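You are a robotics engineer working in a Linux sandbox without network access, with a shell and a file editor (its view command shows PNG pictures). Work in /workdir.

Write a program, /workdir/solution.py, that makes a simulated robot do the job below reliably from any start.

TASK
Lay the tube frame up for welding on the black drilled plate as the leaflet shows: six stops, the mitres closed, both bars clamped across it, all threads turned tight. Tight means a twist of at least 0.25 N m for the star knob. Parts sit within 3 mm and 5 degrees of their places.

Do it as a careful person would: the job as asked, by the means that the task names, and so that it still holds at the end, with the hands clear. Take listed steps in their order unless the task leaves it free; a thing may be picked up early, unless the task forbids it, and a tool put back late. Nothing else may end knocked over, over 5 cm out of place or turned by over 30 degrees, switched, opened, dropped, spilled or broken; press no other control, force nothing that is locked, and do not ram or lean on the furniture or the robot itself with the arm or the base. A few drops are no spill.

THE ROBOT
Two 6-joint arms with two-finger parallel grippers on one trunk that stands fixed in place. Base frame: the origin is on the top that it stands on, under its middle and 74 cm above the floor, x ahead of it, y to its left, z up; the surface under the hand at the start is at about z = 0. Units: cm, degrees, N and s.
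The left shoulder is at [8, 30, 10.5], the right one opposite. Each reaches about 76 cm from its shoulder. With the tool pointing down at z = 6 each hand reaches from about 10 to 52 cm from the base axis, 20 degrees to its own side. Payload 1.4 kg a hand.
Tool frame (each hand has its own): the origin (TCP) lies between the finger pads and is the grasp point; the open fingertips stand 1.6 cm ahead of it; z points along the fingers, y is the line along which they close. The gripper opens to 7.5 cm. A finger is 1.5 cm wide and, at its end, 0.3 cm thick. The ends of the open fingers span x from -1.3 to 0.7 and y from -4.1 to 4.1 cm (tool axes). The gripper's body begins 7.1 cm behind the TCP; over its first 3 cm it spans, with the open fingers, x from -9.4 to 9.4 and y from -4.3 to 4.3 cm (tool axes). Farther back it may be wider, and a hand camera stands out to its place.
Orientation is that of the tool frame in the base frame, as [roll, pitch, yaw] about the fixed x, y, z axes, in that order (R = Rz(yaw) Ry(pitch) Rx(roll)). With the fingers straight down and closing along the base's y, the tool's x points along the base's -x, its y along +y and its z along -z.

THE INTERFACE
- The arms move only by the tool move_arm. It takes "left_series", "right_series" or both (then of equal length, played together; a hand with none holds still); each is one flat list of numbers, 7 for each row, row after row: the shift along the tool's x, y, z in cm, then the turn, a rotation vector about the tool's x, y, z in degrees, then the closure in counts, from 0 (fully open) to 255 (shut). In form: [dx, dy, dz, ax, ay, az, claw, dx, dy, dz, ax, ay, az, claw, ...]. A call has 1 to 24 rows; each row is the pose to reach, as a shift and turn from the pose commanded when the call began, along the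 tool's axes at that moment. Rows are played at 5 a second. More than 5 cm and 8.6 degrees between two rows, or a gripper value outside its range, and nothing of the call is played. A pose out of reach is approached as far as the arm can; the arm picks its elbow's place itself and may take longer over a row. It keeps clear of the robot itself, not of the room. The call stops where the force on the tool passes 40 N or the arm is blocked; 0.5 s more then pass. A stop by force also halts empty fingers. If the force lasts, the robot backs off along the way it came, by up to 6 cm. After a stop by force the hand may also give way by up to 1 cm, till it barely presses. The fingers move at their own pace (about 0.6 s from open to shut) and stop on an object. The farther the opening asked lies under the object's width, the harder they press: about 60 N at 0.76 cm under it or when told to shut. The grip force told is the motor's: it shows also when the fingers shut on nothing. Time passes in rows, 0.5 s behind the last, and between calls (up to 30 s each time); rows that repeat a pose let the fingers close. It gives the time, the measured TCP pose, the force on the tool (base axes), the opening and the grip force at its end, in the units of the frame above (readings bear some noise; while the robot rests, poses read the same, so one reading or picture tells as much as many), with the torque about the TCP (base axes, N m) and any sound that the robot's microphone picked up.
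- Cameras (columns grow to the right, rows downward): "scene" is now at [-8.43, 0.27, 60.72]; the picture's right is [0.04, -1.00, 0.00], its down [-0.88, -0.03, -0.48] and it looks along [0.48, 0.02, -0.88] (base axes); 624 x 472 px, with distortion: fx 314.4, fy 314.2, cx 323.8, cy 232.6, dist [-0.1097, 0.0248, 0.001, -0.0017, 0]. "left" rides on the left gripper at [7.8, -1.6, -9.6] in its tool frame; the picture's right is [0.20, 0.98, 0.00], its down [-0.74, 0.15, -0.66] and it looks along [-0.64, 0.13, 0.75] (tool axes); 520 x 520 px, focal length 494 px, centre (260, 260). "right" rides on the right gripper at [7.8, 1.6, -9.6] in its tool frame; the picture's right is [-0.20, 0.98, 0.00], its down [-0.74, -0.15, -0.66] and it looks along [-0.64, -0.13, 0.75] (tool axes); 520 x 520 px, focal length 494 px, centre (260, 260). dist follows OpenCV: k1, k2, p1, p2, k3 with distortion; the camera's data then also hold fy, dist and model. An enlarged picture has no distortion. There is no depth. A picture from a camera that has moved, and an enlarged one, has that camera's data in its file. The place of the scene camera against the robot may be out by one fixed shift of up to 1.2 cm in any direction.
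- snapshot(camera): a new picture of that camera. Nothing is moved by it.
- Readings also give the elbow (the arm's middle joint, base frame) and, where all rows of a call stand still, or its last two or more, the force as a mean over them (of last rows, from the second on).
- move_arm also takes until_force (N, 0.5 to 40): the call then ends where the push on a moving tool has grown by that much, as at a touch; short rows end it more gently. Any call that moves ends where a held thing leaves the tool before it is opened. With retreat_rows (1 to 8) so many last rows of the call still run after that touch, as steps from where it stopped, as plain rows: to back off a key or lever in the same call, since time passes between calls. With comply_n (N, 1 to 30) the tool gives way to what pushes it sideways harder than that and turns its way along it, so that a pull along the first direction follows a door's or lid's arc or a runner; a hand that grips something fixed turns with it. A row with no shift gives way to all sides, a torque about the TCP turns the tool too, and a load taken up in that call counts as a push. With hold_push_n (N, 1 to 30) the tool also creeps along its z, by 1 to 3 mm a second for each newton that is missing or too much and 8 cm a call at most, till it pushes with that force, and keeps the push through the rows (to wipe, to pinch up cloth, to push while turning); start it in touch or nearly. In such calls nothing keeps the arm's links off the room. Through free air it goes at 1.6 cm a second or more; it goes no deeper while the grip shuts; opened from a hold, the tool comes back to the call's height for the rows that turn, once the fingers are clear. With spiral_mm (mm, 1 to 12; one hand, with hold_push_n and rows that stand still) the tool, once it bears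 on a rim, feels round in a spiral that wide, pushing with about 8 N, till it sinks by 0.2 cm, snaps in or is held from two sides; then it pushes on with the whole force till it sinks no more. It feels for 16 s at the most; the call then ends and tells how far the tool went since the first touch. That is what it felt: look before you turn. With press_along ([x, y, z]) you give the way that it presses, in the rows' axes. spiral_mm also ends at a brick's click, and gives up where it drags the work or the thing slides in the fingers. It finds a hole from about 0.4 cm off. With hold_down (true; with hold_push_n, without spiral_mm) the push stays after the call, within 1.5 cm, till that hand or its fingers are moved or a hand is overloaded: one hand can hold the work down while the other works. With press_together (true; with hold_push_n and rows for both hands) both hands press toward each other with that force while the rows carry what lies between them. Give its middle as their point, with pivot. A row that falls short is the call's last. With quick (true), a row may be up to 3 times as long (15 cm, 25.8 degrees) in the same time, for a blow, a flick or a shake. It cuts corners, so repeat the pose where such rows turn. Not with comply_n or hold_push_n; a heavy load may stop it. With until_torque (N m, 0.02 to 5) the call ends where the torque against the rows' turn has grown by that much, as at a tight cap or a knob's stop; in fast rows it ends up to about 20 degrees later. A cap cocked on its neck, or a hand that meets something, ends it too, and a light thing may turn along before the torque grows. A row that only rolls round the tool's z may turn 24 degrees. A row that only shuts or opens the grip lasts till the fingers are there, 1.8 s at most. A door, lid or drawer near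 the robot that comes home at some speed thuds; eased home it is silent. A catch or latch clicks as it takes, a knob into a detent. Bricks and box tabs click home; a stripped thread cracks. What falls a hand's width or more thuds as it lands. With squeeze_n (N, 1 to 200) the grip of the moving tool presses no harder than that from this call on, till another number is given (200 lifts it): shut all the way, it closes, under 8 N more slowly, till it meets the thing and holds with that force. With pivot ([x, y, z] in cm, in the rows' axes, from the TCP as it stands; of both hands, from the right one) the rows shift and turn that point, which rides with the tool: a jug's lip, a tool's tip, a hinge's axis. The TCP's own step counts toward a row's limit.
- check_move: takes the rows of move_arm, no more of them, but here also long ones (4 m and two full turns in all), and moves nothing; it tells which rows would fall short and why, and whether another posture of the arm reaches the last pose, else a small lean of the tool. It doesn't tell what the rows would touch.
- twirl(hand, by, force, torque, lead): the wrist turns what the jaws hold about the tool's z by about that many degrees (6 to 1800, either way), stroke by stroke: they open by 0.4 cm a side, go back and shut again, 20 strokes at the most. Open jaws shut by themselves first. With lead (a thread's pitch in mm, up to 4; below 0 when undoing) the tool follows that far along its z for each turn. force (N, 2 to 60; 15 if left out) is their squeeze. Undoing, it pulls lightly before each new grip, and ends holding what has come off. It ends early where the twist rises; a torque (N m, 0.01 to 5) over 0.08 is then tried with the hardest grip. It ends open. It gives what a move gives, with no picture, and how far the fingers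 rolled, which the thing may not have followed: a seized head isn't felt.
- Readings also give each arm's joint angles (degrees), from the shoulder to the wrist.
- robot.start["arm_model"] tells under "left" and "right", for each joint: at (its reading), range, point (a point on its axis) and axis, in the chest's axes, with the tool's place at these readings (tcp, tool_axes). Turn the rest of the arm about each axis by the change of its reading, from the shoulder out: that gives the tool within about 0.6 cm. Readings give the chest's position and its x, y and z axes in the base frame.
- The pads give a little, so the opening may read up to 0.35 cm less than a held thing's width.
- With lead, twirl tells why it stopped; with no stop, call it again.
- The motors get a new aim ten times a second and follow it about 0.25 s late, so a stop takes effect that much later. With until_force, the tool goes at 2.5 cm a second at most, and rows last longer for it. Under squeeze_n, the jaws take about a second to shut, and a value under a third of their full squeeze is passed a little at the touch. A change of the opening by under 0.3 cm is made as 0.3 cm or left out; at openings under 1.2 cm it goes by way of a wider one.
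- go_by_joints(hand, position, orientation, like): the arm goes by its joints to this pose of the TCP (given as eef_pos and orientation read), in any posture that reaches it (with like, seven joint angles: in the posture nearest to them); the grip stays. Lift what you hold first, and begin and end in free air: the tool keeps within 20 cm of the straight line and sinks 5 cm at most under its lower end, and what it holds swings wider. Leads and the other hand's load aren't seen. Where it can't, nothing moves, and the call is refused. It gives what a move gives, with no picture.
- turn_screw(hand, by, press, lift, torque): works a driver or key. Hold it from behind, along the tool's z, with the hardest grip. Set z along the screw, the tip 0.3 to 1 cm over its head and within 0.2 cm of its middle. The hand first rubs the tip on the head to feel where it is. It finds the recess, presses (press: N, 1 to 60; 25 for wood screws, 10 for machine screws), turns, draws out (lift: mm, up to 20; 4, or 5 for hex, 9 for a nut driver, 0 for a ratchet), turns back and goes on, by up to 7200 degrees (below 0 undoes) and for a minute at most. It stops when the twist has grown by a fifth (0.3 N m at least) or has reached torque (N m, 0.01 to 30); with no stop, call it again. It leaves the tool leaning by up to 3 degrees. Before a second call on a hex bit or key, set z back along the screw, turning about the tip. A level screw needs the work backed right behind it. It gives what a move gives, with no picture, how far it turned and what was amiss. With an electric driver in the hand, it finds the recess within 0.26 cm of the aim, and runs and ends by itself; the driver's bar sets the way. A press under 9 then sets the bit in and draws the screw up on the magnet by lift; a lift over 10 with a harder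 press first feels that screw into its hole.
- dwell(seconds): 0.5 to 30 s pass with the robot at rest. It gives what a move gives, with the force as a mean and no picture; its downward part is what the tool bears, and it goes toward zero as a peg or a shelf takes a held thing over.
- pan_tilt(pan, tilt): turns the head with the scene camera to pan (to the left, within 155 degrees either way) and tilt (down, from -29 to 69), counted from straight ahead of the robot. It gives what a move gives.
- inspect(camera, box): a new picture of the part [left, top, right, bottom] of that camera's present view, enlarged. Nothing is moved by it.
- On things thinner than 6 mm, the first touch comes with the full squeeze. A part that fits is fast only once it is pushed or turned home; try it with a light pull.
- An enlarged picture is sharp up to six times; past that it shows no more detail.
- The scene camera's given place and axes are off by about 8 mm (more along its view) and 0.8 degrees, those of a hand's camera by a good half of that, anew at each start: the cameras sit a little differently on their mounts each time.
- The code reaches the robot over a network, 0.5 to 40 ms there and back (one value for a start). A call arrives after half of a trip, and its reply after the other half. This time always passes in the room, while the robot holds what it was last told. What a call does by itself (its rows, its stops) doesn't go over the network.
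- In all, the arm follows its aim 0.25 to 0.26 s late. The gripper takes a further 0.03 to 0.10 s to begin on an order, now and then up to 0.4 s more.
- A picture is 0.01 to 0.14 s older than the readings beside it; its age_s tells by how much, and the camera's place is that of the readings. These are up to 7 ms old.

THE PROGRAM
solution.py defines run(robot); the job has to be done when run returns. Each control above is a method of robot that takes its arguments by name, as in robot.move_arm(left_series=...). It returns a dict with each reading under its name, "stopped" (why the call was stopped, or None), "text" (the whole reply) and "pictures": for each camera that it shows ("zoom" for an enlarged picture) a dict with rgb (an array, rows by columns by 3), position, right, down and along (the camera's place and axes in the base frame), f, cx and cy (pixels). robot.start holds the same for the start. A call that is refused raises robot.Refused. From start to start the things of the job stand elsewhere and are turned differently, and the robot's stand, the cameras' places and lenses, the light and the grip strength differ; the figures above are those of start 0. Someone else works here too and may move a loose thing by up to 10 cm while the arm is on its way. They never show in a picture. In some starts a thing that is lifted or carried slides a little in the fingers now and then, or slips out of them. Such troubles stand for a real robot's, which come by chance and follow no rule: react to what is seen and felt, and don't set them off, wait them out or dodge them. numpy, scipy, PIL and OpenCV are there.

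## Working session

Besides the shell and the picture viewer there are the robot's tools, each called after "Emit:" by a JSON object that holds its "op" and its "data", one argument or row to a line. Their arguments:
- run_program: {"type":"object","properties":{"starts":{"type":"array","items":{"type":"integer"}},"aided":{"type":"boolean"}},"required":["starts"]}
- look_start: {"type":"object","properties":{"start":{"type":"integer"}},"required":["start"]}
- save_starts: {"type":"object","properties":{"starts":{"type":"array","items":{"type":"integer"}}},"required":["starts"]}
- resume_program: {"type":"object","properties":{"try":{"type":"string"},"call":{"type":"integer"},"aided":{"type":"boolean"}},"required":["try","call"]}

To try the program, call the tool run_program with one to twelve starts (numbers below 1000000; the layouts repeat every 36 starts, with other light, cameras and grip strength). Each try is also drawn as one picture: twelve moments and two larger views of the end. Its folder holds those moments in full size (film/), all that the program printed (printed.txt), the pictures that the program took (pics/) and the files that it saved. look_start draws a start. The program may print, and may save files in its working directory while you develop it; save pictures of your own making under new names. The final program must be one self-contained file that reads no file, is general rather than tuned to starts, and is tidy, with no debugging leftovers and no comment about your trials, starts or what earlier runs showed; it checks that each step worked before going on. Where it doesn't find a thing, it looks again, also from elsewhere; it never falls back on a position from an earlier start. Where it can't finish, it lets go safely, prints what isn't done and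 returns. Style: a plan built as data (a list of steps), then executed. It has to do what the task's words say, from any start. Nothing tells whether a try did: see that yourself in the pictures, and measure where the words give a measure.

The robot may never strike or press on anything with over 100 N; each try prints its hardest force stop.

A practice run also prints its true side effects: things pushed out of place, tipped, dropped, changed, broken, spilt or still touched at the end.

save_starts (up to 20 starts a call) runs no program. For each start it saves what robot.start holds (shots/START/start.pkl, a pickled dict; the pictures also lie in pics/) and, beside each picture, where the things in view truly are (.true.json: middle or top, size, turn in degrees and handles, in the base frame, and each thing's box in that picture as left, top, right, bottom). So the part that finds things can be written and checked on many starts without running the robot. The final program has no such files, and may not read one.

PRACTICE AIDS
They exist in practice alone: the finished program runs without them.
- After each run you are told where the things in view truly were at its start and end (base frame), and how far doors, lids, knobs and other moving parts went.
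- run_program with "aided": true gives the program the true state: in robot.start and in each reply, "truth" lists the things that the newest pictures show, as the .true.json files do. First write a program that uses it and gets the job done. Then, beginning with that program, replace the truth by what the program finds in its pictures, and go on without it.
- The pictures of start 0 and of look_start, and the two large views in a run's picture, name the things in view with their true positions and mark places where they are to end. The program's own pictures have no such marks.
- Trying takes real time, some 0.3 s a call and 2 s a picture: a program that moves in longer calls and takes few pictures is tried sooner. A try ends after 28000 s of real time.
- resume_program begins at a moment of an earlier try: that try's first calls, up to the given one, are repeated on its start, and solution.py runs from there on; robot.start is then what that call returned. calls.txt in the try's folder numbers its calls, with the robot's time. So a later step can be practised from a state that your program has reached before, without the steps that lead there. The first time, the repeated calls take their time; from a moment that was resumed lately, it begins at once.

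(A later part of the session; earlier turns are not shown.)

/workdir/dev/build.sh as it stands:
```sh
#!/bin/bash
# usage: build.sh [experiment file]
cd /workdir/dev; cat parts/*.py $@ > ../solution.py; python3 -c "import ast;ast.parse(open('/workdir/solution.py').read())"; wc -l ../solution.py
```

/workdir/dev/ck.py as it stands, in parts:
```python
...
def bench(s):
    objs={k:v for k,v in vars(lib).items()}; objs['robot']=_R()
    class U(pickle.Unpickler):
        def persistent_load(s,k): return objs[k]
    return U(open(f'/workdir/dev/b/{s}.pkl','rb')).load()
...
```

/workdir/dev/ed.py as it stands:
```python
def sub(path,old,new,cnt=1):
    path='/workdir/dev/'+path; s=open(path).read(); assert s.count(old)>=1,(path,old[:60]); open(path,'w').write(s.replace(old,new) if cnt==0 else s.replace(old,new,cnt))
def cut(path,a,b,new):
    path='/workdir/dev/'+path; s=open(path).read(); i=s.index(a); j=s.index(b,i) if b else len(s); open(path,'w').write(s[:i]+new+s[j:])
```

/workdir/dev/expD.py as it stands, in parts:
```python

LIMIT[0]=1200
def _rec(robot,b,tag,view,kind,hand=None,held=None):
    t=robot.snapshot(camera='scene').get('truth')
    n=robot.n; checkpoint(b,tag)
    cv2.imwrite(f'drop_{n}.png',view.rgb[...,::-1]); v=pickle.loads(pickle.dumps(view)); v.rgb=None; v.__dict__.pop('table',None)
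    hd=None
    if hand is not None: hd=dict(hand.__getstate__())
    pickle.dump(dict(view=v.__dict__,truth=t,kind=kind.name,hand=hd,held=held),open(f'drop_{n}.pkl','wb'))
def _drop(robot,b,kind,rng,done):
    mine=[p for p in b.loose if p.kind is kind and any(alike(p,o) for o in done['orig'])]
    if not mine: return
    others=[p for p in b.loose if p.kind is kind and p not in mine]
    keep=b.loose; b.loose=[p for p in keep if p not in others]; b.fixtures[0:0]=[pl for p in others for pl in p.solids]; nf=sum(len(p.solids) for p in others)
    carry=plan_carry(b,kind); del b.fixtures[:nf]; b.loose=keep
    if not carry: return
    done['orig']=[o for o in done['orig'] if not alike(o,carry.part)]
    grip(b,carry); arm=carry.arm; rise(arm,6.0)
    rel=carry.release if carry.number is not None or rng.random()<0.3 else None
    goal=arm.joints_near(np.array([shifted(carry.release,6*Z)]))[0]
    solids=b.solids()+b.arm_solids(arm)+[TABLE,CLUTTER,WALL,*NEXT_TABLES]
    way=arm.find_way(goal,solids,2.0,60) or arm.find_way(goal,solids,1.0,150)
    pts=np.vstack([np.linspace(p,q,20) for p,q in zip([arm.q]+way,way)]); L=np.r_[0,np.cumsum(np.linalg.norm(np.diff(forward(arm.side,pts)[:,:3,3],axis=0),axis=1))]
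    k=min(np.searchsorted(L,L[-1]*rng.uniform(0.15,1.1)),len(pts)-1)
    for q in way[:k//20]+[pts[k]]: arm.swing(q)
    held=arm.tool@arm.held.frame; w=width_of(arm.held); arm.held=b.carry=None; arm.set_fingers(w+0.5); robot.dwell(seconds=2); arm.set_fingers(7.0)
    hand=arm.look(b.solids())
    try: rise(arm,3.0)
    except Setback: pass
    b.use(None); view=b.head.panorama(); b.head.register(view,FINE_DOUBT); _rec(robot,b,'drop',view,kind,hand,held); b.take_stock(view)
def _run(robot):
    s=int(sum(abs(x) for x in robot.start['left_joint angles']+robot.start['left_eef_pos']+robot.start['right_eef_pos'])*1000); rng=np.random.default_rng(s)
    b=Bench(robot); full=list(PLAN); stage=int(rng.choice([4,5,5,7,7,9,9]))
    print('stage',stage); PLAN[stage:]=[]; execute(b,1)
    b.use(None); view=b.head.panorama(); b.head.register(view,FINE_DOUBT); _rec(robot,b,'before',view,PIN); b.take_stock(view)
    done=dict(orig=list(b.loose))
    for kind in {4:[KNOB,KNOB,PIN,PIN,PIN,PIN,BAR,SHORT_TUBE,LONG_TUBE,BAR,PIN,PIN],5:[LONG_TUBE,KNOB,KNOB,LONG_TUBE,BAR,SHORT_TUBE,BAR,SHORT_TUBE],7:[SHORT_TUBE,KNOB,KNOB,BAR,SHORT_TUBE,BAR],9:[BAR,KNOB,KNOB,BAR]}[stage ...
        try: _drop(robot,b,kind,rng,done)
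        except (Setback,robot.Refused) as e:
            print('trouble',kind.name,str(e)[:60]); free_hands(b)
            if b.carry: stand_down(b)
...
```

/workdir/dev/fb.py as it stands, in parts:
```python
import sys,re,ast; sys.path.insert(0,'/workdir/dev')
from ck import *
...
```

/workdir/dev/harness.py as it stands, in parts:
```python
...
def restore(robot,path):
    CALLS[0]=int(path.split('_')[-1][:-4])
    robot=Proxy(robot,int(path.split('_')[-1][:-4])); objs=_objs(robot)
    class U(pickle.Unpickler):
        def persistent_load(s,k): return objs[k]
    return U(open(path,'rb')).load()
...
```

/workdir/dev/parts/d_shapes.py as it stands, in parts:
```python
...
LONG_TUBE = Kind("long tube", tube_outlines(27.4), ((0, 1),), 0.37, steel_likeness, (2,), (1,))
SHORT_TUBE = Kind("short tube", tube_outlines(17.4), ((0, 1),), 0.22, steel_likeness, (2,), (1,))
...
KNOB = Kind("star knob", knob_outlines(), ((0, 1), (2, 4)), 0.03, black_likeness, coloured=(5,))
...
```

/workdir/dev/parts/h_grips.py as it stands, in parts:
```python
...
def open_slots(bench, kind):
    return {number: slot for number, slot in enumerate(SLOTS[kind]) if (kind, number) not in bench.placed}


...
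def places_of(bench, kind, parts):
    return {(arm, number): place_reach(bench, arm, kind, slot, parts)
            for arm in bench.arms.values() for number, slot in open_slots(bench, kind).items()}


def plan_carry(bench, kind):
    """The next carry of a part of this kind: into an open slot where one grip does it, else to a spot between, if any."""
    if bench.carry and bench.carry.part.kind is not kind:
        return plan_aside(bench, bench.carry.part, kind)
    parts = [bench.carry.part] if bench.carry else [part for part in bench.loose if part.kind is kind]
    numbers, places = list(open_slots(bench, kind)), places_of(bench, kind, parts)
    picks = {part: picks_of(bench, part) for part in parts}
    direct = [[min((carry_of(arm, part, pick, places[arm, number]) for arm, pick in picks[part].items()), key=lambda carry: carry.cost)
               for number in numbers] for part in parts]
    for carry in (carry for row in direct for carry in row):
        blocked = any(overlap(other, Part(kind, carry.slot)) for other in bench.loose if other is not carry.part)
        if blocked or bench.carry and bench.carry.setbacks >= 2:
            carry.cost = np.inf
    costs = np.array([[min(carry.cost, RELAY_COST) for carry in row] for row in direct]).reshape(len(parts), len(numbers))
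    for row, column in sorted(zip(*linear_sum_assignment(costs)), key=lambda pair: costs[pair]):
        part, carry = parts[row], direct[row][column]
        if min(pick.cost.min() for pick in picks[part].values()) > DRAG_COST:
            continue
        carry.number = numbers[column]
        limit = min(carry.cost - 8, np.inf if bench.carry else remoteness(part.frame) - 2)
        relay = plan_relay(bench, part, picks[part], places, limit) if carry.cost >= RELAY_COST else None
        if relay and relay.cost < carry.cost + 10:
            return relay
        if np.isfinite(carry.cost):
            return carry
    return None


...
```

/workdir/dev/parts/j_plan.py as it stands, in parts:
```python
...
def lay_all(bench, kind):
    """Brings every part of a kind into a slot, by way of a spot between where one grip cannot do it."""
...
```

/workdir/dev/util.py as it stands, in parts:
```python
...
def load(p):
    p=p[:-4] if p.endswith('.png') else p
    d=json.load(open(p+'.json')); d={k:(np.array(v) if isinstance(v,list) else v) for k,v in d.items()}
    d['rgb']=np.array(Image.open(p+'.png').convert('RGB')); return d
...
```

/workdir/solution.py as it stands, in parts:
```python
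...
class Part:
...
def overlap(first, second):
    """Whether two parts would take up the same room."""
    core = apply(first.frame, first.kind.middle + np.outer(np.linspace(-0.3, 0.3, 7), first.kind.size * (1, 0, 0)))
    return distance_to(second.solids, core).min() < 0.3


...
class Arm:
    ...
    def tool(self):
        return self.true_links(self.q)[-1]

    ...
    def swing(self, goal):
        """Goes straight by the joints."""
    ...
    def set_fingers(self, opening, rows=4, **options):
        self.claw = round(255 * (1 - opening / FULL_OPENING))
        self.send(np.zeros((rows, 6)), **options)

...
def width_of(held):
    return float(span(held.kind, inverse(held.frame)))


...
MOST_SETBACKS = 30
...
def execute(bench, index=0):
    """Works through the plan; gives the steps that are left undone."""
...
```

View /tmp/m.png

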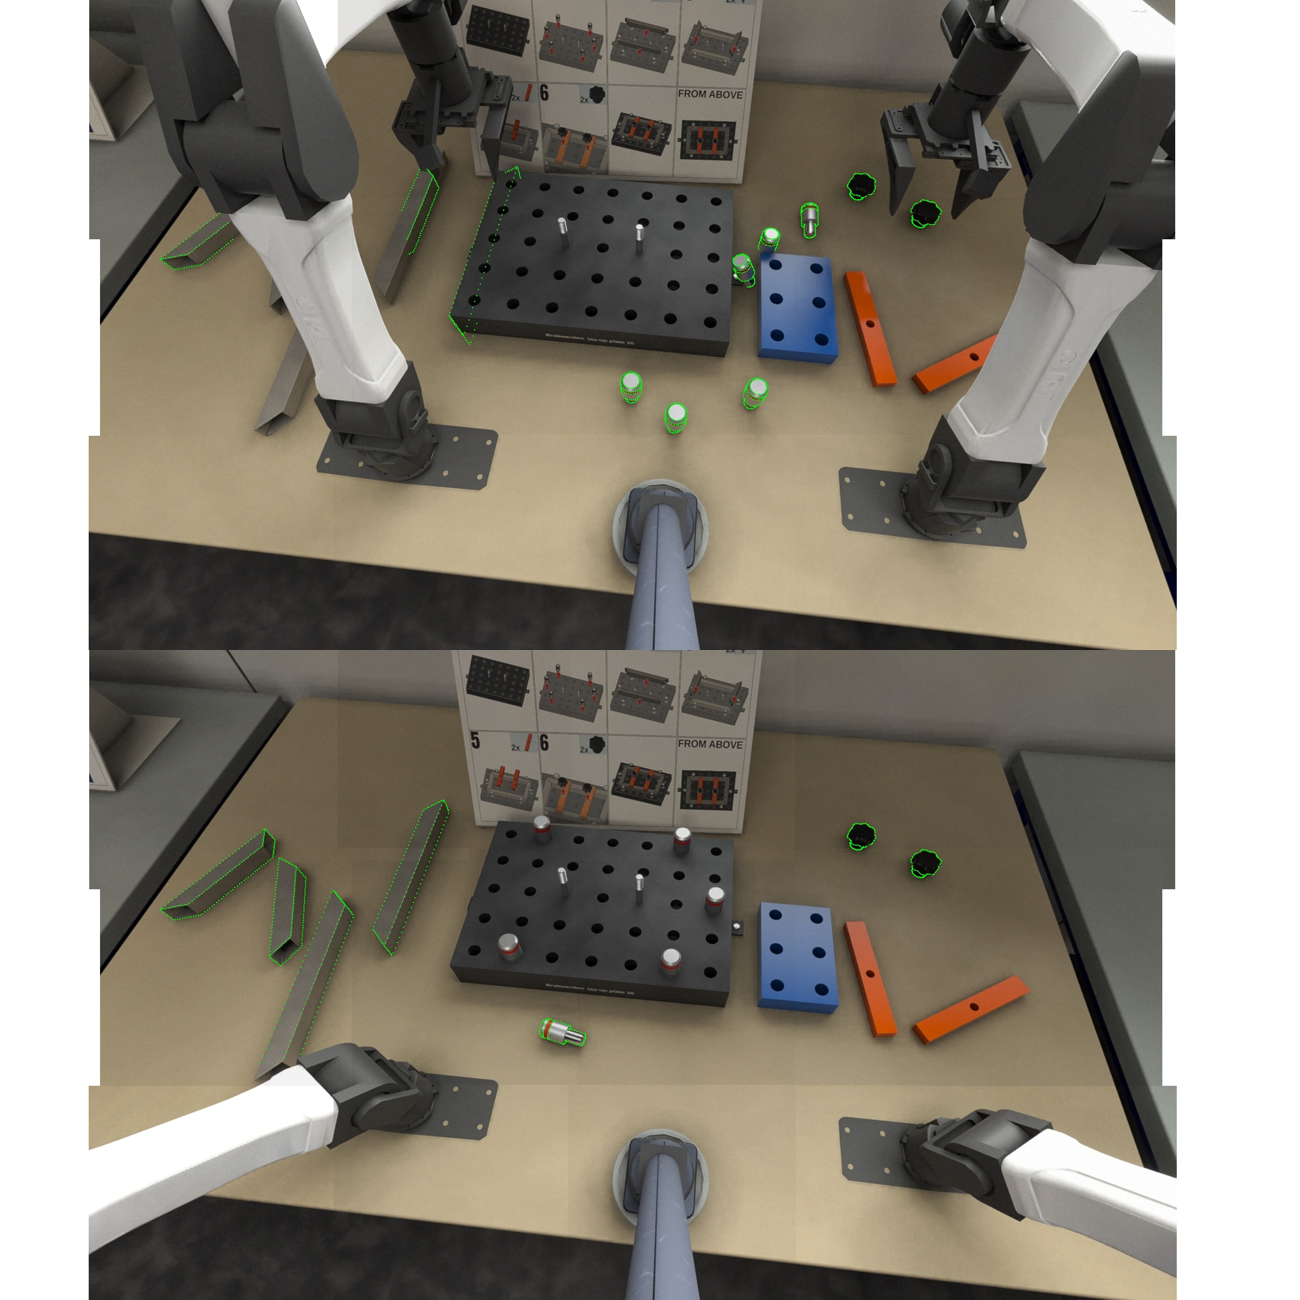

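```bash
cd /workdir/dev; cat > /tmp/e3.py <<'E'
import sys; sys.path.insert(0,'/workdir/dev')
from ed import *
P='parts/'
sub(P+'h_grips.py','''    numbers, places = list(open_slots(bench, kind)), places_of(bench, kind, parts)
''','''    numbers = [number for number, slot in open_slots(bench, kind).items()
               if bench.carry or not any(overlap(Part(kind, slot), other) for other in bench.loose if other.kind is not kind)]
    places = places_of(bench, kind, parts)
''')
sub('expD.py',"cv2.imwrite(f'drop_{n}.png',view.rgb[...,::-1]); v=pickle.loads(pickle.dumps(view)); v.rgb=None; v.__dict__.pop('table',None)","cv2.imwrite(f'drop_{n}.png',view.rgb[...,::-1]); v={k:x for k,x in view.__getstate__().items() if k not in ('rgb','table')}")
sub('expD.py',"view=v.__dict__,","view=v,")
sub('expD.py',"    for q in way[:k//20]+[pts[k]]: arm.swing(q)\n    held=arm.tool@arm.held.frame; w=width_of(arm.held); arm.held=b.carry=None; arm.set_fingers(w+0.5); robot.dwell(seconds=2); arm.set_fingers(7.0)",
"""    for q in way[:k//20]+[pts[k]]: arm.swing(q)
    held=arm.tool@arm.held.frame; w=width_of(arm.held); arm.held=b.carry=None
    k2=min(np.searchsorted(L,L[k]+9),len(pts)-1,k//20*20+19)
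    if k2>k and rng.random()<0.7: arm.claw=round(255*(1-(w+0.6)/7.5)); arm.swing(pts[k2])
    else: arm.set_fingers(w+0.5)
    robot.dwell(seconds=2); arm.set_fingers(7.0)""")
sub('expD.py',"stage=int(rng.choice([4,5,5,7,7,9,9]))","stage=int(rng.choice([4,5,5,7,7,9]))")
sub('expD.py',"execute(b,1)","execute(b,0)")
sub('expD.py',"LIMIT[0]=1200","LIMIT[0]=900; MOST_SETBACKS=5")
E
python3 /tmp/e3.py; ./build.sh harness.py expD.py; cat > /tmp/t3.py <<'E'
import sys; sys.path.insert(0,'/workdir/dev')
import os; os.makedirs('/tmp/x',exist_ok=True); os.chdir('/tmp/x')
import runpy,pickle,numpy as np
g=runpy.run_path('/workdir/solution.py')
from util import load
v=g['View'](load('/workdir/start0/pics/000_scene.png')); v.colour
class R:
    n=1
    def snapshot(s,**k): return {}
g['_rec'].__globals__['checkpoint']=lambda *a:None
g['_rec'](R(),None,'x',v,g['PIN'],v,np.eye(4)); print(pickle.load(open('drop_1.pkl','rb'))['view'].keys())
E
python3 /tmp/t3.py; (OMP_NUM_THREADS=1 python3 fb.py redo 0 3 6 9 12 15 18 > /tmp/f1.txt 2>&1 &  OMP_NUM_THREADS=1 python3 fb.py redo 21 24 25 27 30 33 35 > /tmp/f2.txt 2>&1; wait); cat /tmp/f1.txt /tmp/f2.txt | cut -c1-250
```

```text
2825 ../solution.py
dict_keys(['height', 'width', 'focal', 'centre', 'lens', 'told', 'frame', 'screens'])
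15s 0: n=13  EXTRA(star knob,[ 23.8 -43.    1.5],0.90) err 0.52
14s 3: n=14  [stop p (14.6, -32.6) tilt 90/90 m0.84] [orange (16.8, -47.1) tilt 0/0 m0.46] err 1.52
15s 6: n=13  EXTRA(stop pin,[ 33.8 -46.6   2.7],0.84) err 1.05
15s 9: n=14  [stop p (35.4, -29.5) tilt 24/24 m0.85] err 1.05
16s 12: n=13  MISS('star k', 49.1, -17.4, 1.5, -90.0, 0) EXTRA(stop pin,[ 16.4 -51.2   2.7],0.85) err 1.10
16s 15: n=14  err 1.28
14s 18: n=11  [stop p (15.8, -15.2) tilt 90/90 m0.67] EXTRA(star knob,[ 26.3 -44.3   1.5],0.98) EXTRA(stop pin,[ 33.7 -53.8   2.7],0.83) EXTRA(short tube,[30.7 48.7  1.2],0.73) err 1.28
15s 21: n=13  EXTRA(stop pin,[ 31.3 -68.2   2.7],0.78) err 0.82
14s 24: n=14  [stop p (14.1, -8.6) tilt 90/90 m0.73] err 1.41
15s 25: n=14  err 0.35
12s 27: n=14  err 0.99
16s 30: n=14  [stop p (33.8, -8.6) tilt 24/24 m0.86] [stop p (45.2, -18.4) tilt 90/90 m0.84] err 1.66
18s 33: n=14  [stop p (2.1, -16.6) tilt 0/0 m0.52] err 0.61
13s 35: n=14  err 0.62
```

```bash
cd /workdir/dev; cat > expD2.py <<'E'
def _run(robot):
    b=restore(robot.robot,'/workdir/runs/045_start126/ck_377.pkl'); robot=b.robot; rng=np.random.default_rng(3)
    b.arms['left'].other,b.arms['right'].other=b.arms['right'],b.arms['left']
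    lay_all(b,LONG_TUBE)
    done=dict(orig=list(b.loose))
    for kind in [SHORT_TUBE,KNOB]: _drop(robot,b,kind,rng,done)
E
./build.sh harness.py expD.py expD2.py
```

```text
2831 ../solution.py
```

Emit:
{"op": "resume_program", "data": {
  "try": "045_start126",
  "call": 377,
  "aided": true
}}

```text
start 126: the program ran to its end; ended at 884 s after 93 calls; force stops 0; side effects: none; picture: runs/047_start126/film.png
truly, at the start (base frame, cm): stop pin middle [12.1, -3.6, 2.7], turned -102.0 degrees; stop pin middle [21.0, -23.2, 2.7], turned 134.0 degrees; stop pin middle [31.8, -18.3, 2.7], turned -90.0 degrees; stop pin middle [15.8, -15.2, 1.2], turned 126.0 degrees; stop pin middle [51.6, -29.1, 2.7], turned 81.0 degrees; long mitred tube middle [34.5, 26.3, 1.3], turned 176.0 degrees; long mitred tube middle [36.0, 31.5, 1.3], turned 1.0 degrees; short mitred tube middle [27.6, 37.8, 1.3], turned -172.0 degrees; orange clamp bar middle [25.2, -37.4, 0.7], turned -80.0 degrees; orange clamp bar middle [44.7, -26.8, 0.7], turned 174.0 degrees; star knob middle [55.6, -37.1, 1.5], turned -4.0 degrees; frame leaflet middle [64.5, 10.2, 13.3], turned -90.0 degrees
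truly, at the end (base frame, cm): stop pin middle [24.5, 11.0, 5.0], turned -62.0 degrees; stop pin middle [24.5, -9.0, 5.0], turned 146.0 degrees; stop pin middle [34.5, -14.0, 5.0], turned -169.0 degrees; stop pin middle [44.5, -9.0, 5.0], turned 137.0 degrees; stop pin middle [44.5, 11.0, 5.0], turned -11.0 degrees; stop pin middle [34.5, 16.0, 5.0], turned -29.0 degrees; long mitred tube middle [42.1, 1.0, 5.8], turned 90.0 degrees; long mitred tube middle [27.0, 0.6, 5.8], turned -90.0 degrees; short mitred tube middle [27.6, 37.8, 1.3], turned -172.0 degrees; short mitred tube middle [40.1, 30.1, 1.3], turned -147.0 degrees; orange clamp bar middle [25.2, -37.4, 0.7], turned -80.0 degrees; orange clamp bar middle [44.7, -26.8, 0.7], turned 174.0 degrees; star knob middle [36.0, -6.6, 6.0], turned 55.0 degrees; star knob middle [55.6, -37.1, 1.5], turned -4.0 degrees
220s cpu 32 [('move', 42, 128, 368), ('snap', 14, 18, 0), ('chec', 3, 1, 9), ('insp', 32, 38, 0), ('dwel', 2, 5, 0)]
```

```bash
cd /workdir/runs/047_start126; grep -v -E "holes|TEXT" trace.txt | head -40 | cut -c1-170; cat calls.txt | sed -n '18,40p' | cut -c1-150; ls
```

```text
[377] carry long tube left 0 11.27 [-7.19 31.33 -0.01] [-7.45  0.    4.5 ] [  5.   6. 122.  52.  -1.  -6.] [-59.  31.  76.  72.  -2. -33.] 5.30
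[380] refind long t m0.69 s0.89 c0.87 v0.54 #1 [ 0.2   0.05 -0.07]
[380] sized long t m0.69 s0.89 c0.87 v0.54 0.75 (np.float64(0.81), 0.87, np.float64(0.5)) (np.float64(0.79), 0.92, np.float64(0.33))
[384] refind long t m0.78 s0.99 c0.88 v0.60 #2 [ 0.25  0.05 -0.1 ]
[384] sized long t m0.78 s0.99 c0.88 v0.60 0.75 (np.float64(0.79), 0.86, np.float64(0.5)) (np.float64(0.92), 0.94, np.float64(0.54))
[384] miss [-0.29 -0.12 -0.  ]
[385] grip 2.48 52.80
[391] ends long t m0.00 s1.00 c0.00 v0.00 #3 #4 1.00
[391] load long t m0.00 s1.00 c0.00 v0.00 #5 [ 0.43  0.06 -0.04 -0.59 -1.12  0.22]
[395] ends long t m0.00 s1.00 c0.00 v0.00 #6 #7 0.75
[395] load long t m0.00 s0.97 c0.00 v0.00 #8 [ 0.01 -0.   -0.01 -0.08 -0.11  0.04]
[395] aim [ 0.09 -0.1  -0.1 ] [-0.07 -0.36  0.42 -0.11  0.12  0.02]
[396] enter [-0.07  0.04 -0.02] [1.9, -3.3, -1.4]
[400] ends long t m0.00 s1.00 c0.00 v0.00 #9 #10 0.75
[400] load long t m0.00 s1.00 c0.00 v0.00 #11 [ 0.03 -0.02 -0.03  0.   -0.21 -0.16]
[400] settle [ 0.06  0.07 -0.03  0.65 -0.36 -0.04]
[406] measure long t m0.81 s0.96 c0.96 v0.42 #12 #13 #14 [ 0.37 -0.06 -0.04  0.06 -0.05  0.13]
[410] refind short  m0.75 s1.00 c0.93 v0.45 #15 [ 0.19  0.01 -0.05]
[410] sized short  m0.75 s1.00 c0.93 v0.45 0.75 (np.float64(0.37), 0.43, np.float64(0.25)) (np.float64(1.0), 0.95, np.float64(0.75))
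[414] refind short  m0.79 s1.00 c0.94 v0.61 #16 [0.   0.08 0.05]
[414] sized short  m0.79 s1.00 c0.94 v0.61 0.75 (np.float64(0.47), 0.56, np.float64(0.25)) (np.float64(1.0), 0.96, np.float64(0.75))
[414] miss [-0.17  0.03 -0.22]
[415] grip 2.46 53.10
[437] stock [('clamp ', 44.7, -26.6, 0.7, 0, 0.9), ('clamp ', 25.1, -37.2, 0.7, 0, 0.84), ('blue b', 30.0, -25.2, 1.4, 0, 0.68), ('short ', 27.8, 38.0, 1.2, 0, 0.94), ('s
[437] pano 17
[437] truth [('stop p', 24.5, 11.0, 5.0, -62.0, 0), ('stop p', 24.5, -9.0, 5.0, 146.0, 0), ('stop p', 34.5, -14.0, 5.0, -169.0, 0), ('stop p', 44.5, -9.0, 5.0, 137.0, 0),
[441] refind star k m0.90 s0.90 c0.97 v1.00 #18 [ 0.11 -0.22 -0.11]
[445] refind star k m0.94 s0.94 c0.98 v1.00 #19 [-0.06 -0.07  0.12]
[445] miss [-0.24 -0.11 -0.32]
[446] grip 3.84 53.20
[470] sized short  m0.83 s0.88 c0.86 v1.00 0.90 (np.float64(0.54), 0.53, np.float64(0.5)) (np.float64(0.56), 0.57, np.float64(0.42))
[470] stock [('clamp ', 44.7, -26.6, 0.7, 0, 0.9), ('clamp ', 25.1, -37.2, 0.7, 0, 0.84), ('blue b', 30.0, -25.2, 1.4, 0, 0.67), ('short ', 27.8, 38.0, 1.2, 0, 0.92), ('s
[470] pano 20
[470] truth [('stop p', 24.5, 11.0, 5.0, -62.0, 0), ('stop p', 24.5, -9.0, 5.0, 146.0, 0), ('stop p', 34.5, -14.0, 5.0, -169.0, 0), ('stop p', 44.5, -9.0, 5.0, 137.0, 0),
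18 34.7 s move_arm
19 36.8 s move_arm
20 36.9 s snapshot
21 42.7 s move_arm
22 43.7 s move_arm
23 43.7 s snapshot
24 47.5 s move_arm
25 47.5 s snapshot
26 53.5 s move_arm
27 55.0 s move_arm
28 55.0 s snapshot
29 59.5 s move_arm
30 59.5 s snapshot
31 62.2 s move_arm
32 62.3 s snapshot
33 67.3 s move_arm
34 67.3 s snapshot
35 73.0 s move_arm
36 73.0 s snapshot
37 76.3 s move_arm
38 76.3 s snapshot
39 82.3 s move_arm
40 83.4 s move_arm
calls.txt
ck_406.pkl
ck_437.pkl
ck_470.pkl
cks.txt
drop_437.pkl
drop_437.png
drop_470.pkl
drop_470.png
film
film.png
lags.pkl
pics
printed.txt
solution.py
tr
trace.txt
```

```bash
cd /workdir/dev; ls; wc -l parts/*; cat build.sh; cat harness.py; cat expA.py
```

```text
b
body.py
build.sh
cal1.py
cal2.py
cal3.py
cal4.py
cal5.py
cal6.py
ck.py
crop.py
ed.py
exp1.py
exp10.py
exp11.py
exp12.py
exp2.py
exp3.py
exp4.py
exp5.py
exp6.py
exp7.py
exp8.py
exp9.py
expA.py
expB.py
expD.py
expD2.py
expE.py
expK.py
expK2.py
expS.py
exph.py
fb.py
harness.py
keep.py
keep2.py
keep3.py
keep4.py
keep5.py
keep6.py
keep7.py
kin0.py
lag.py
lib.py
mock.py
mont.py
pano.py
parktest.py
parts
parts_bak1
parts_bak2
parts_bak3
parts_bak4
parts_bak5
parts_bak6
parts_bak7
parts_bak8
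plan2.py
plansim.py
plantest.py
srch.py
srch2.py
srch3.py
survlib.py
t1.py
tr.py
util.py
vw.py
why.py
why2.py
wind.py
   292 parts/a_geom.py
   152 parts/b_view.py
   131 parts/c_plate.py
   218 parts/d_shapes.py
   182 parts/e_find.py
   350 parts/f_arm.py
   216 parts/g_room.py
   387 parts/h_grips.py
   544 parts/i_skills.py
   240 parts/j_plan.py
  2712 total
#!/bin/bash
# usage: build.sh [experiment file]
cd /workdir/dev; cat parts/*.py $@ > ../solution.py; python3 -c "import ast;ast.parse(open('/workdir/solution.py').read())"; wc -l ../solution.py

import pickle,time,os,io,sys
np.set_printoptions(precision=2,suppress=True,linewidth=170)
LIMIT=[2000]; CALLS=[0]; T0=time.time(); TIMES={}; LAGS=[]
class Proxy:
    def __init__(s,robot,n=0): s.robot=robot; s.n=n; s.start=robot.start; s.Refused=robot.Refused; s.truth=None
    def __getattr__(s,name):
        f=getattr(s.robot,name)
        def call(**kw):
            if s.n>LIMIT[0]: raise SystemExit('call limit')
            t=time.time(); r=f(**kw); s.n+=1; CALLS[0]=s.n; e=TIMES.setdefault(name,[0,0.,0]); e[0]+=1; e[1]+=time.time()-t; e[2]+=len(kw.get('left_series') or kw.get('right_series') or [])//7
            if name not in ('snapshot','inspect'):
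                odd=[l for l in r.get('text','').split('\n') if not l.startswith(('t:','left_','right_','chest','head','left joints','right joints','truth'))]
                if odd: trace('TEXT',name,str(odd)[:400])
            if r.get('truth'): s.truth=r['truth']
            return r
        return call
def _objs(robot):
    d={k:v for k,v in globals().items() if isinstance(v,(Kind,type)) and getattr(v,'__module__',None) in (Kind.__module__,)}; d['robot']=robot; return d
def checkpoint(b,name=''):
    objs={id(v):k for k,v in _objs(b.robot).items()}
    class P(pickle.Pickler):
        def persistent_id(s,o): return objs.get(id(o))
    P(open(f'ck_{b.robot.n}.pkl','wb')).dump(b)
    with open('cks.txt','a') as f: f.write(f'{b.robot.n} {name} {time.time()-T0:.0f}s cpu {time.process_time():.0f} {[(k[:4],v[0],round(v[1]),v[2]) for k,v in TIMES.items()]}\n')
    pickle.dump(LAGS,open('lags.pkl','wb'))
def restore(robot,path):
    CALLS[0]=int(path.split('_')[-1][:-4])
    robot=Proxy(robot,int(path.split('_')[-1][:-4])); objs=_objs(robot)
    class U(pickle.Unpickler):
        def persistent_load(s,k): return objs[k]
    return U(open(path,'rb')).load()
def _overlay(part,v,size=300):
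    s=v.scale_at(part.middle); h=min(max(part.kind.size)*0.62+0.8,v.width/2/s); z=size/(2*h*s); c=v.project(part.middle)
    if 2*h*s>=v.width-1: c=np.array([v.width,v.height])/2
    M=np.array([[z,0,size/2-z*c[0]],[0,z,size/2-z*c[1]]]); im=cv2.warpAffine(v.rgb,M,(size,size),flags=cv2.INTER_CUBIC); im=(255*(im/255)**0.8).astype(np.uint8)
    for p in visible_edges(part,v)[1]*z+M[:,2]: cv2.circle(im,(int(p[0]*16),int(p[1]*16)),10,(0,255,0),-1,cv2.LINE_AA,4)
    return im
_N=[0]
def trace(tag,*a):
    out=[];part=None
    for x in a:
        if isinstance(x,Part): part=x; out.append(f'{x.kind.name[:6]} m{x.merit:.2f} s{x.support:.2f} c{x.colour:.2f} v{x.seen:.2f}')
        elif isinstance(x,View):
            _N[0]+=1; os.makedirs('tr',exist_ok=True); im=_overlay(part,x); cv2.putText(im,f'{_N[0]} {tag}',(3,14),0,0.5,(255,255,0),1); cv2.imwrite(f'tr/{_N[0]:03d}.jpg',im[...,::-1]); out.append(f'#{_N[0]}')
        elif isinstance(x,(float,np.floating)): out.append(f'{x:.2f}')
        else: out.append(str(x))
    with open('trace.txt','a') as f: f.write(' '.join([f'[{CALLS[0]}]',tag]+out)+'\n')

_play=Arm.play
def _logged(s,orders,*a,**k):
    q0=s.q; r=_play(s,orders,*a,**k); LAGS.append(dict(side=s.side,orders=np.array(orders),q0=q0,q=s.q,way=s.way.copy(),load=s.load,trim=s.trim.copy(),by=[sys._getframe(k).f_code.co_name for k in (2,3)])); return r
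Arm.play=_logged

def guarded(f,*a):
    try: return f(*a)
    finally: pickle.dump(LAGS,open('lags.pkl','wb')); print(f'{time.time()-T0:.0f}s cpu {time.process_time():.0f}',[(k[:4],v[0],round(v[1]),v[2]) for k,v in TIMES.items()])
def _vget(s): return {k:v for k,v in s.__dict__.items() if k not in ('colour','grey','shade')}
View.__getstate__=_vget
_stock=Bench.take_stock
def _stock2(s,view):
    _stock(s,view); t=getattr(s.robot,'truth',None); _N[0]+=1; os.makedirs('tr',exist_ok=True); im=view.rgb.copy()
    for p in s.parts():
        for x in visible_edges(p,view)[1]: cv2.circle(im,(int(x[0]),int(x[1])),1,(0,255,0) if p in s.loose else (0,255,255),-1)
    cv2.imwrite(f'tr/pano{_N[0]:03d}.jpg',im[...,::-1]); trace('pano',_N[0])
    if t: trace('truth',[(x['name'][:6],*x['centre'],x['yaw'],x.get('tilt')) for x in t if 'leaf' not in x['name']])
Bench.take_stock=_stock2

MOST_SETBACKS=12
LIMIT[0]=2600
def _judge(robot,b):
    t=robot.snapshot(camera='scene').get('truth')
    if not t: return
    trace('endtruth',[(x['name'][:6],*x['centre'],x['yaw'],x.get('tilt')) for x in t if 'leaf' not in x['name']])
    names={'stop p':PIN,'long m':LONG_TUBE,'short ':SHORT_TUBE,'orange':BAR,'star k':KNOB}
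    T=[(names[x['name'][:6]],np.array(x['centre']),x['yaw'],x.get('tilt') or 0) for x in t if x['name'][:6] in names]
    A,B=[],[]
    for k,c,_,_ in T:
        p=apply(b.base,c)
        for S in SLOTS[k]*(k is PIN):
            if norm((p-S[:3,3])[:2])<1.7: A.append(c[:2]); B.append(S[:2,3])
    if len(A)<3: return
    A,B=np.array(A),np.array(B); a,bb=A-A.mean(0),B-B.mean(0)
    ang=math.atan2((a[:,0]*bb[:,1]-a[:,1]*bb[:,0]).sum(),(a*bb).sum()); R=hinge(2,math.degrees(ang))[:2,:2]
    out=[]
    for k in list(KIT)[1:]:
        for S in SLOTS[k]:
            c=min([x for x in T if x[0] is k],key=lambda x:norm(R@(x[1][:2]-A.mean(0))+B.mean(0)-S[:2,3]),default=None)
            if c is None: out.append(k.name[:2]+' none'); continue
            d=(R@(c[1][:2]-A.mean(0))+B.mean(0)-S[:2,3])@S[:2,:2]; yaw=(c[2]+math.degrees(ang)+45)%90-45
            out.append(f'{k.name[:2]} {d[0]:.2f},{d[1]:.2f} z{c[1][2]}'+(f' y{yaw:.1f}' if k.oblong else '')+(f' t{c[3]}' if c[3] else '')+('!!' if norm(d)>0.27 else ''))
    print('TRUE pins',len(A),'|',' | '.join(out)); trace('TRUE',' | '.join(out))
def _run(robot):
    bench=Bench(robot)
    undone=execute(bench)
    stand_down(bench)
    for step in undone: print(f"Not done: {step.aim}.")
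    checkpoint(bench,'end'); _judge(robot,bench)
def run(robot): guarded(_run,Proxy(robot))
```

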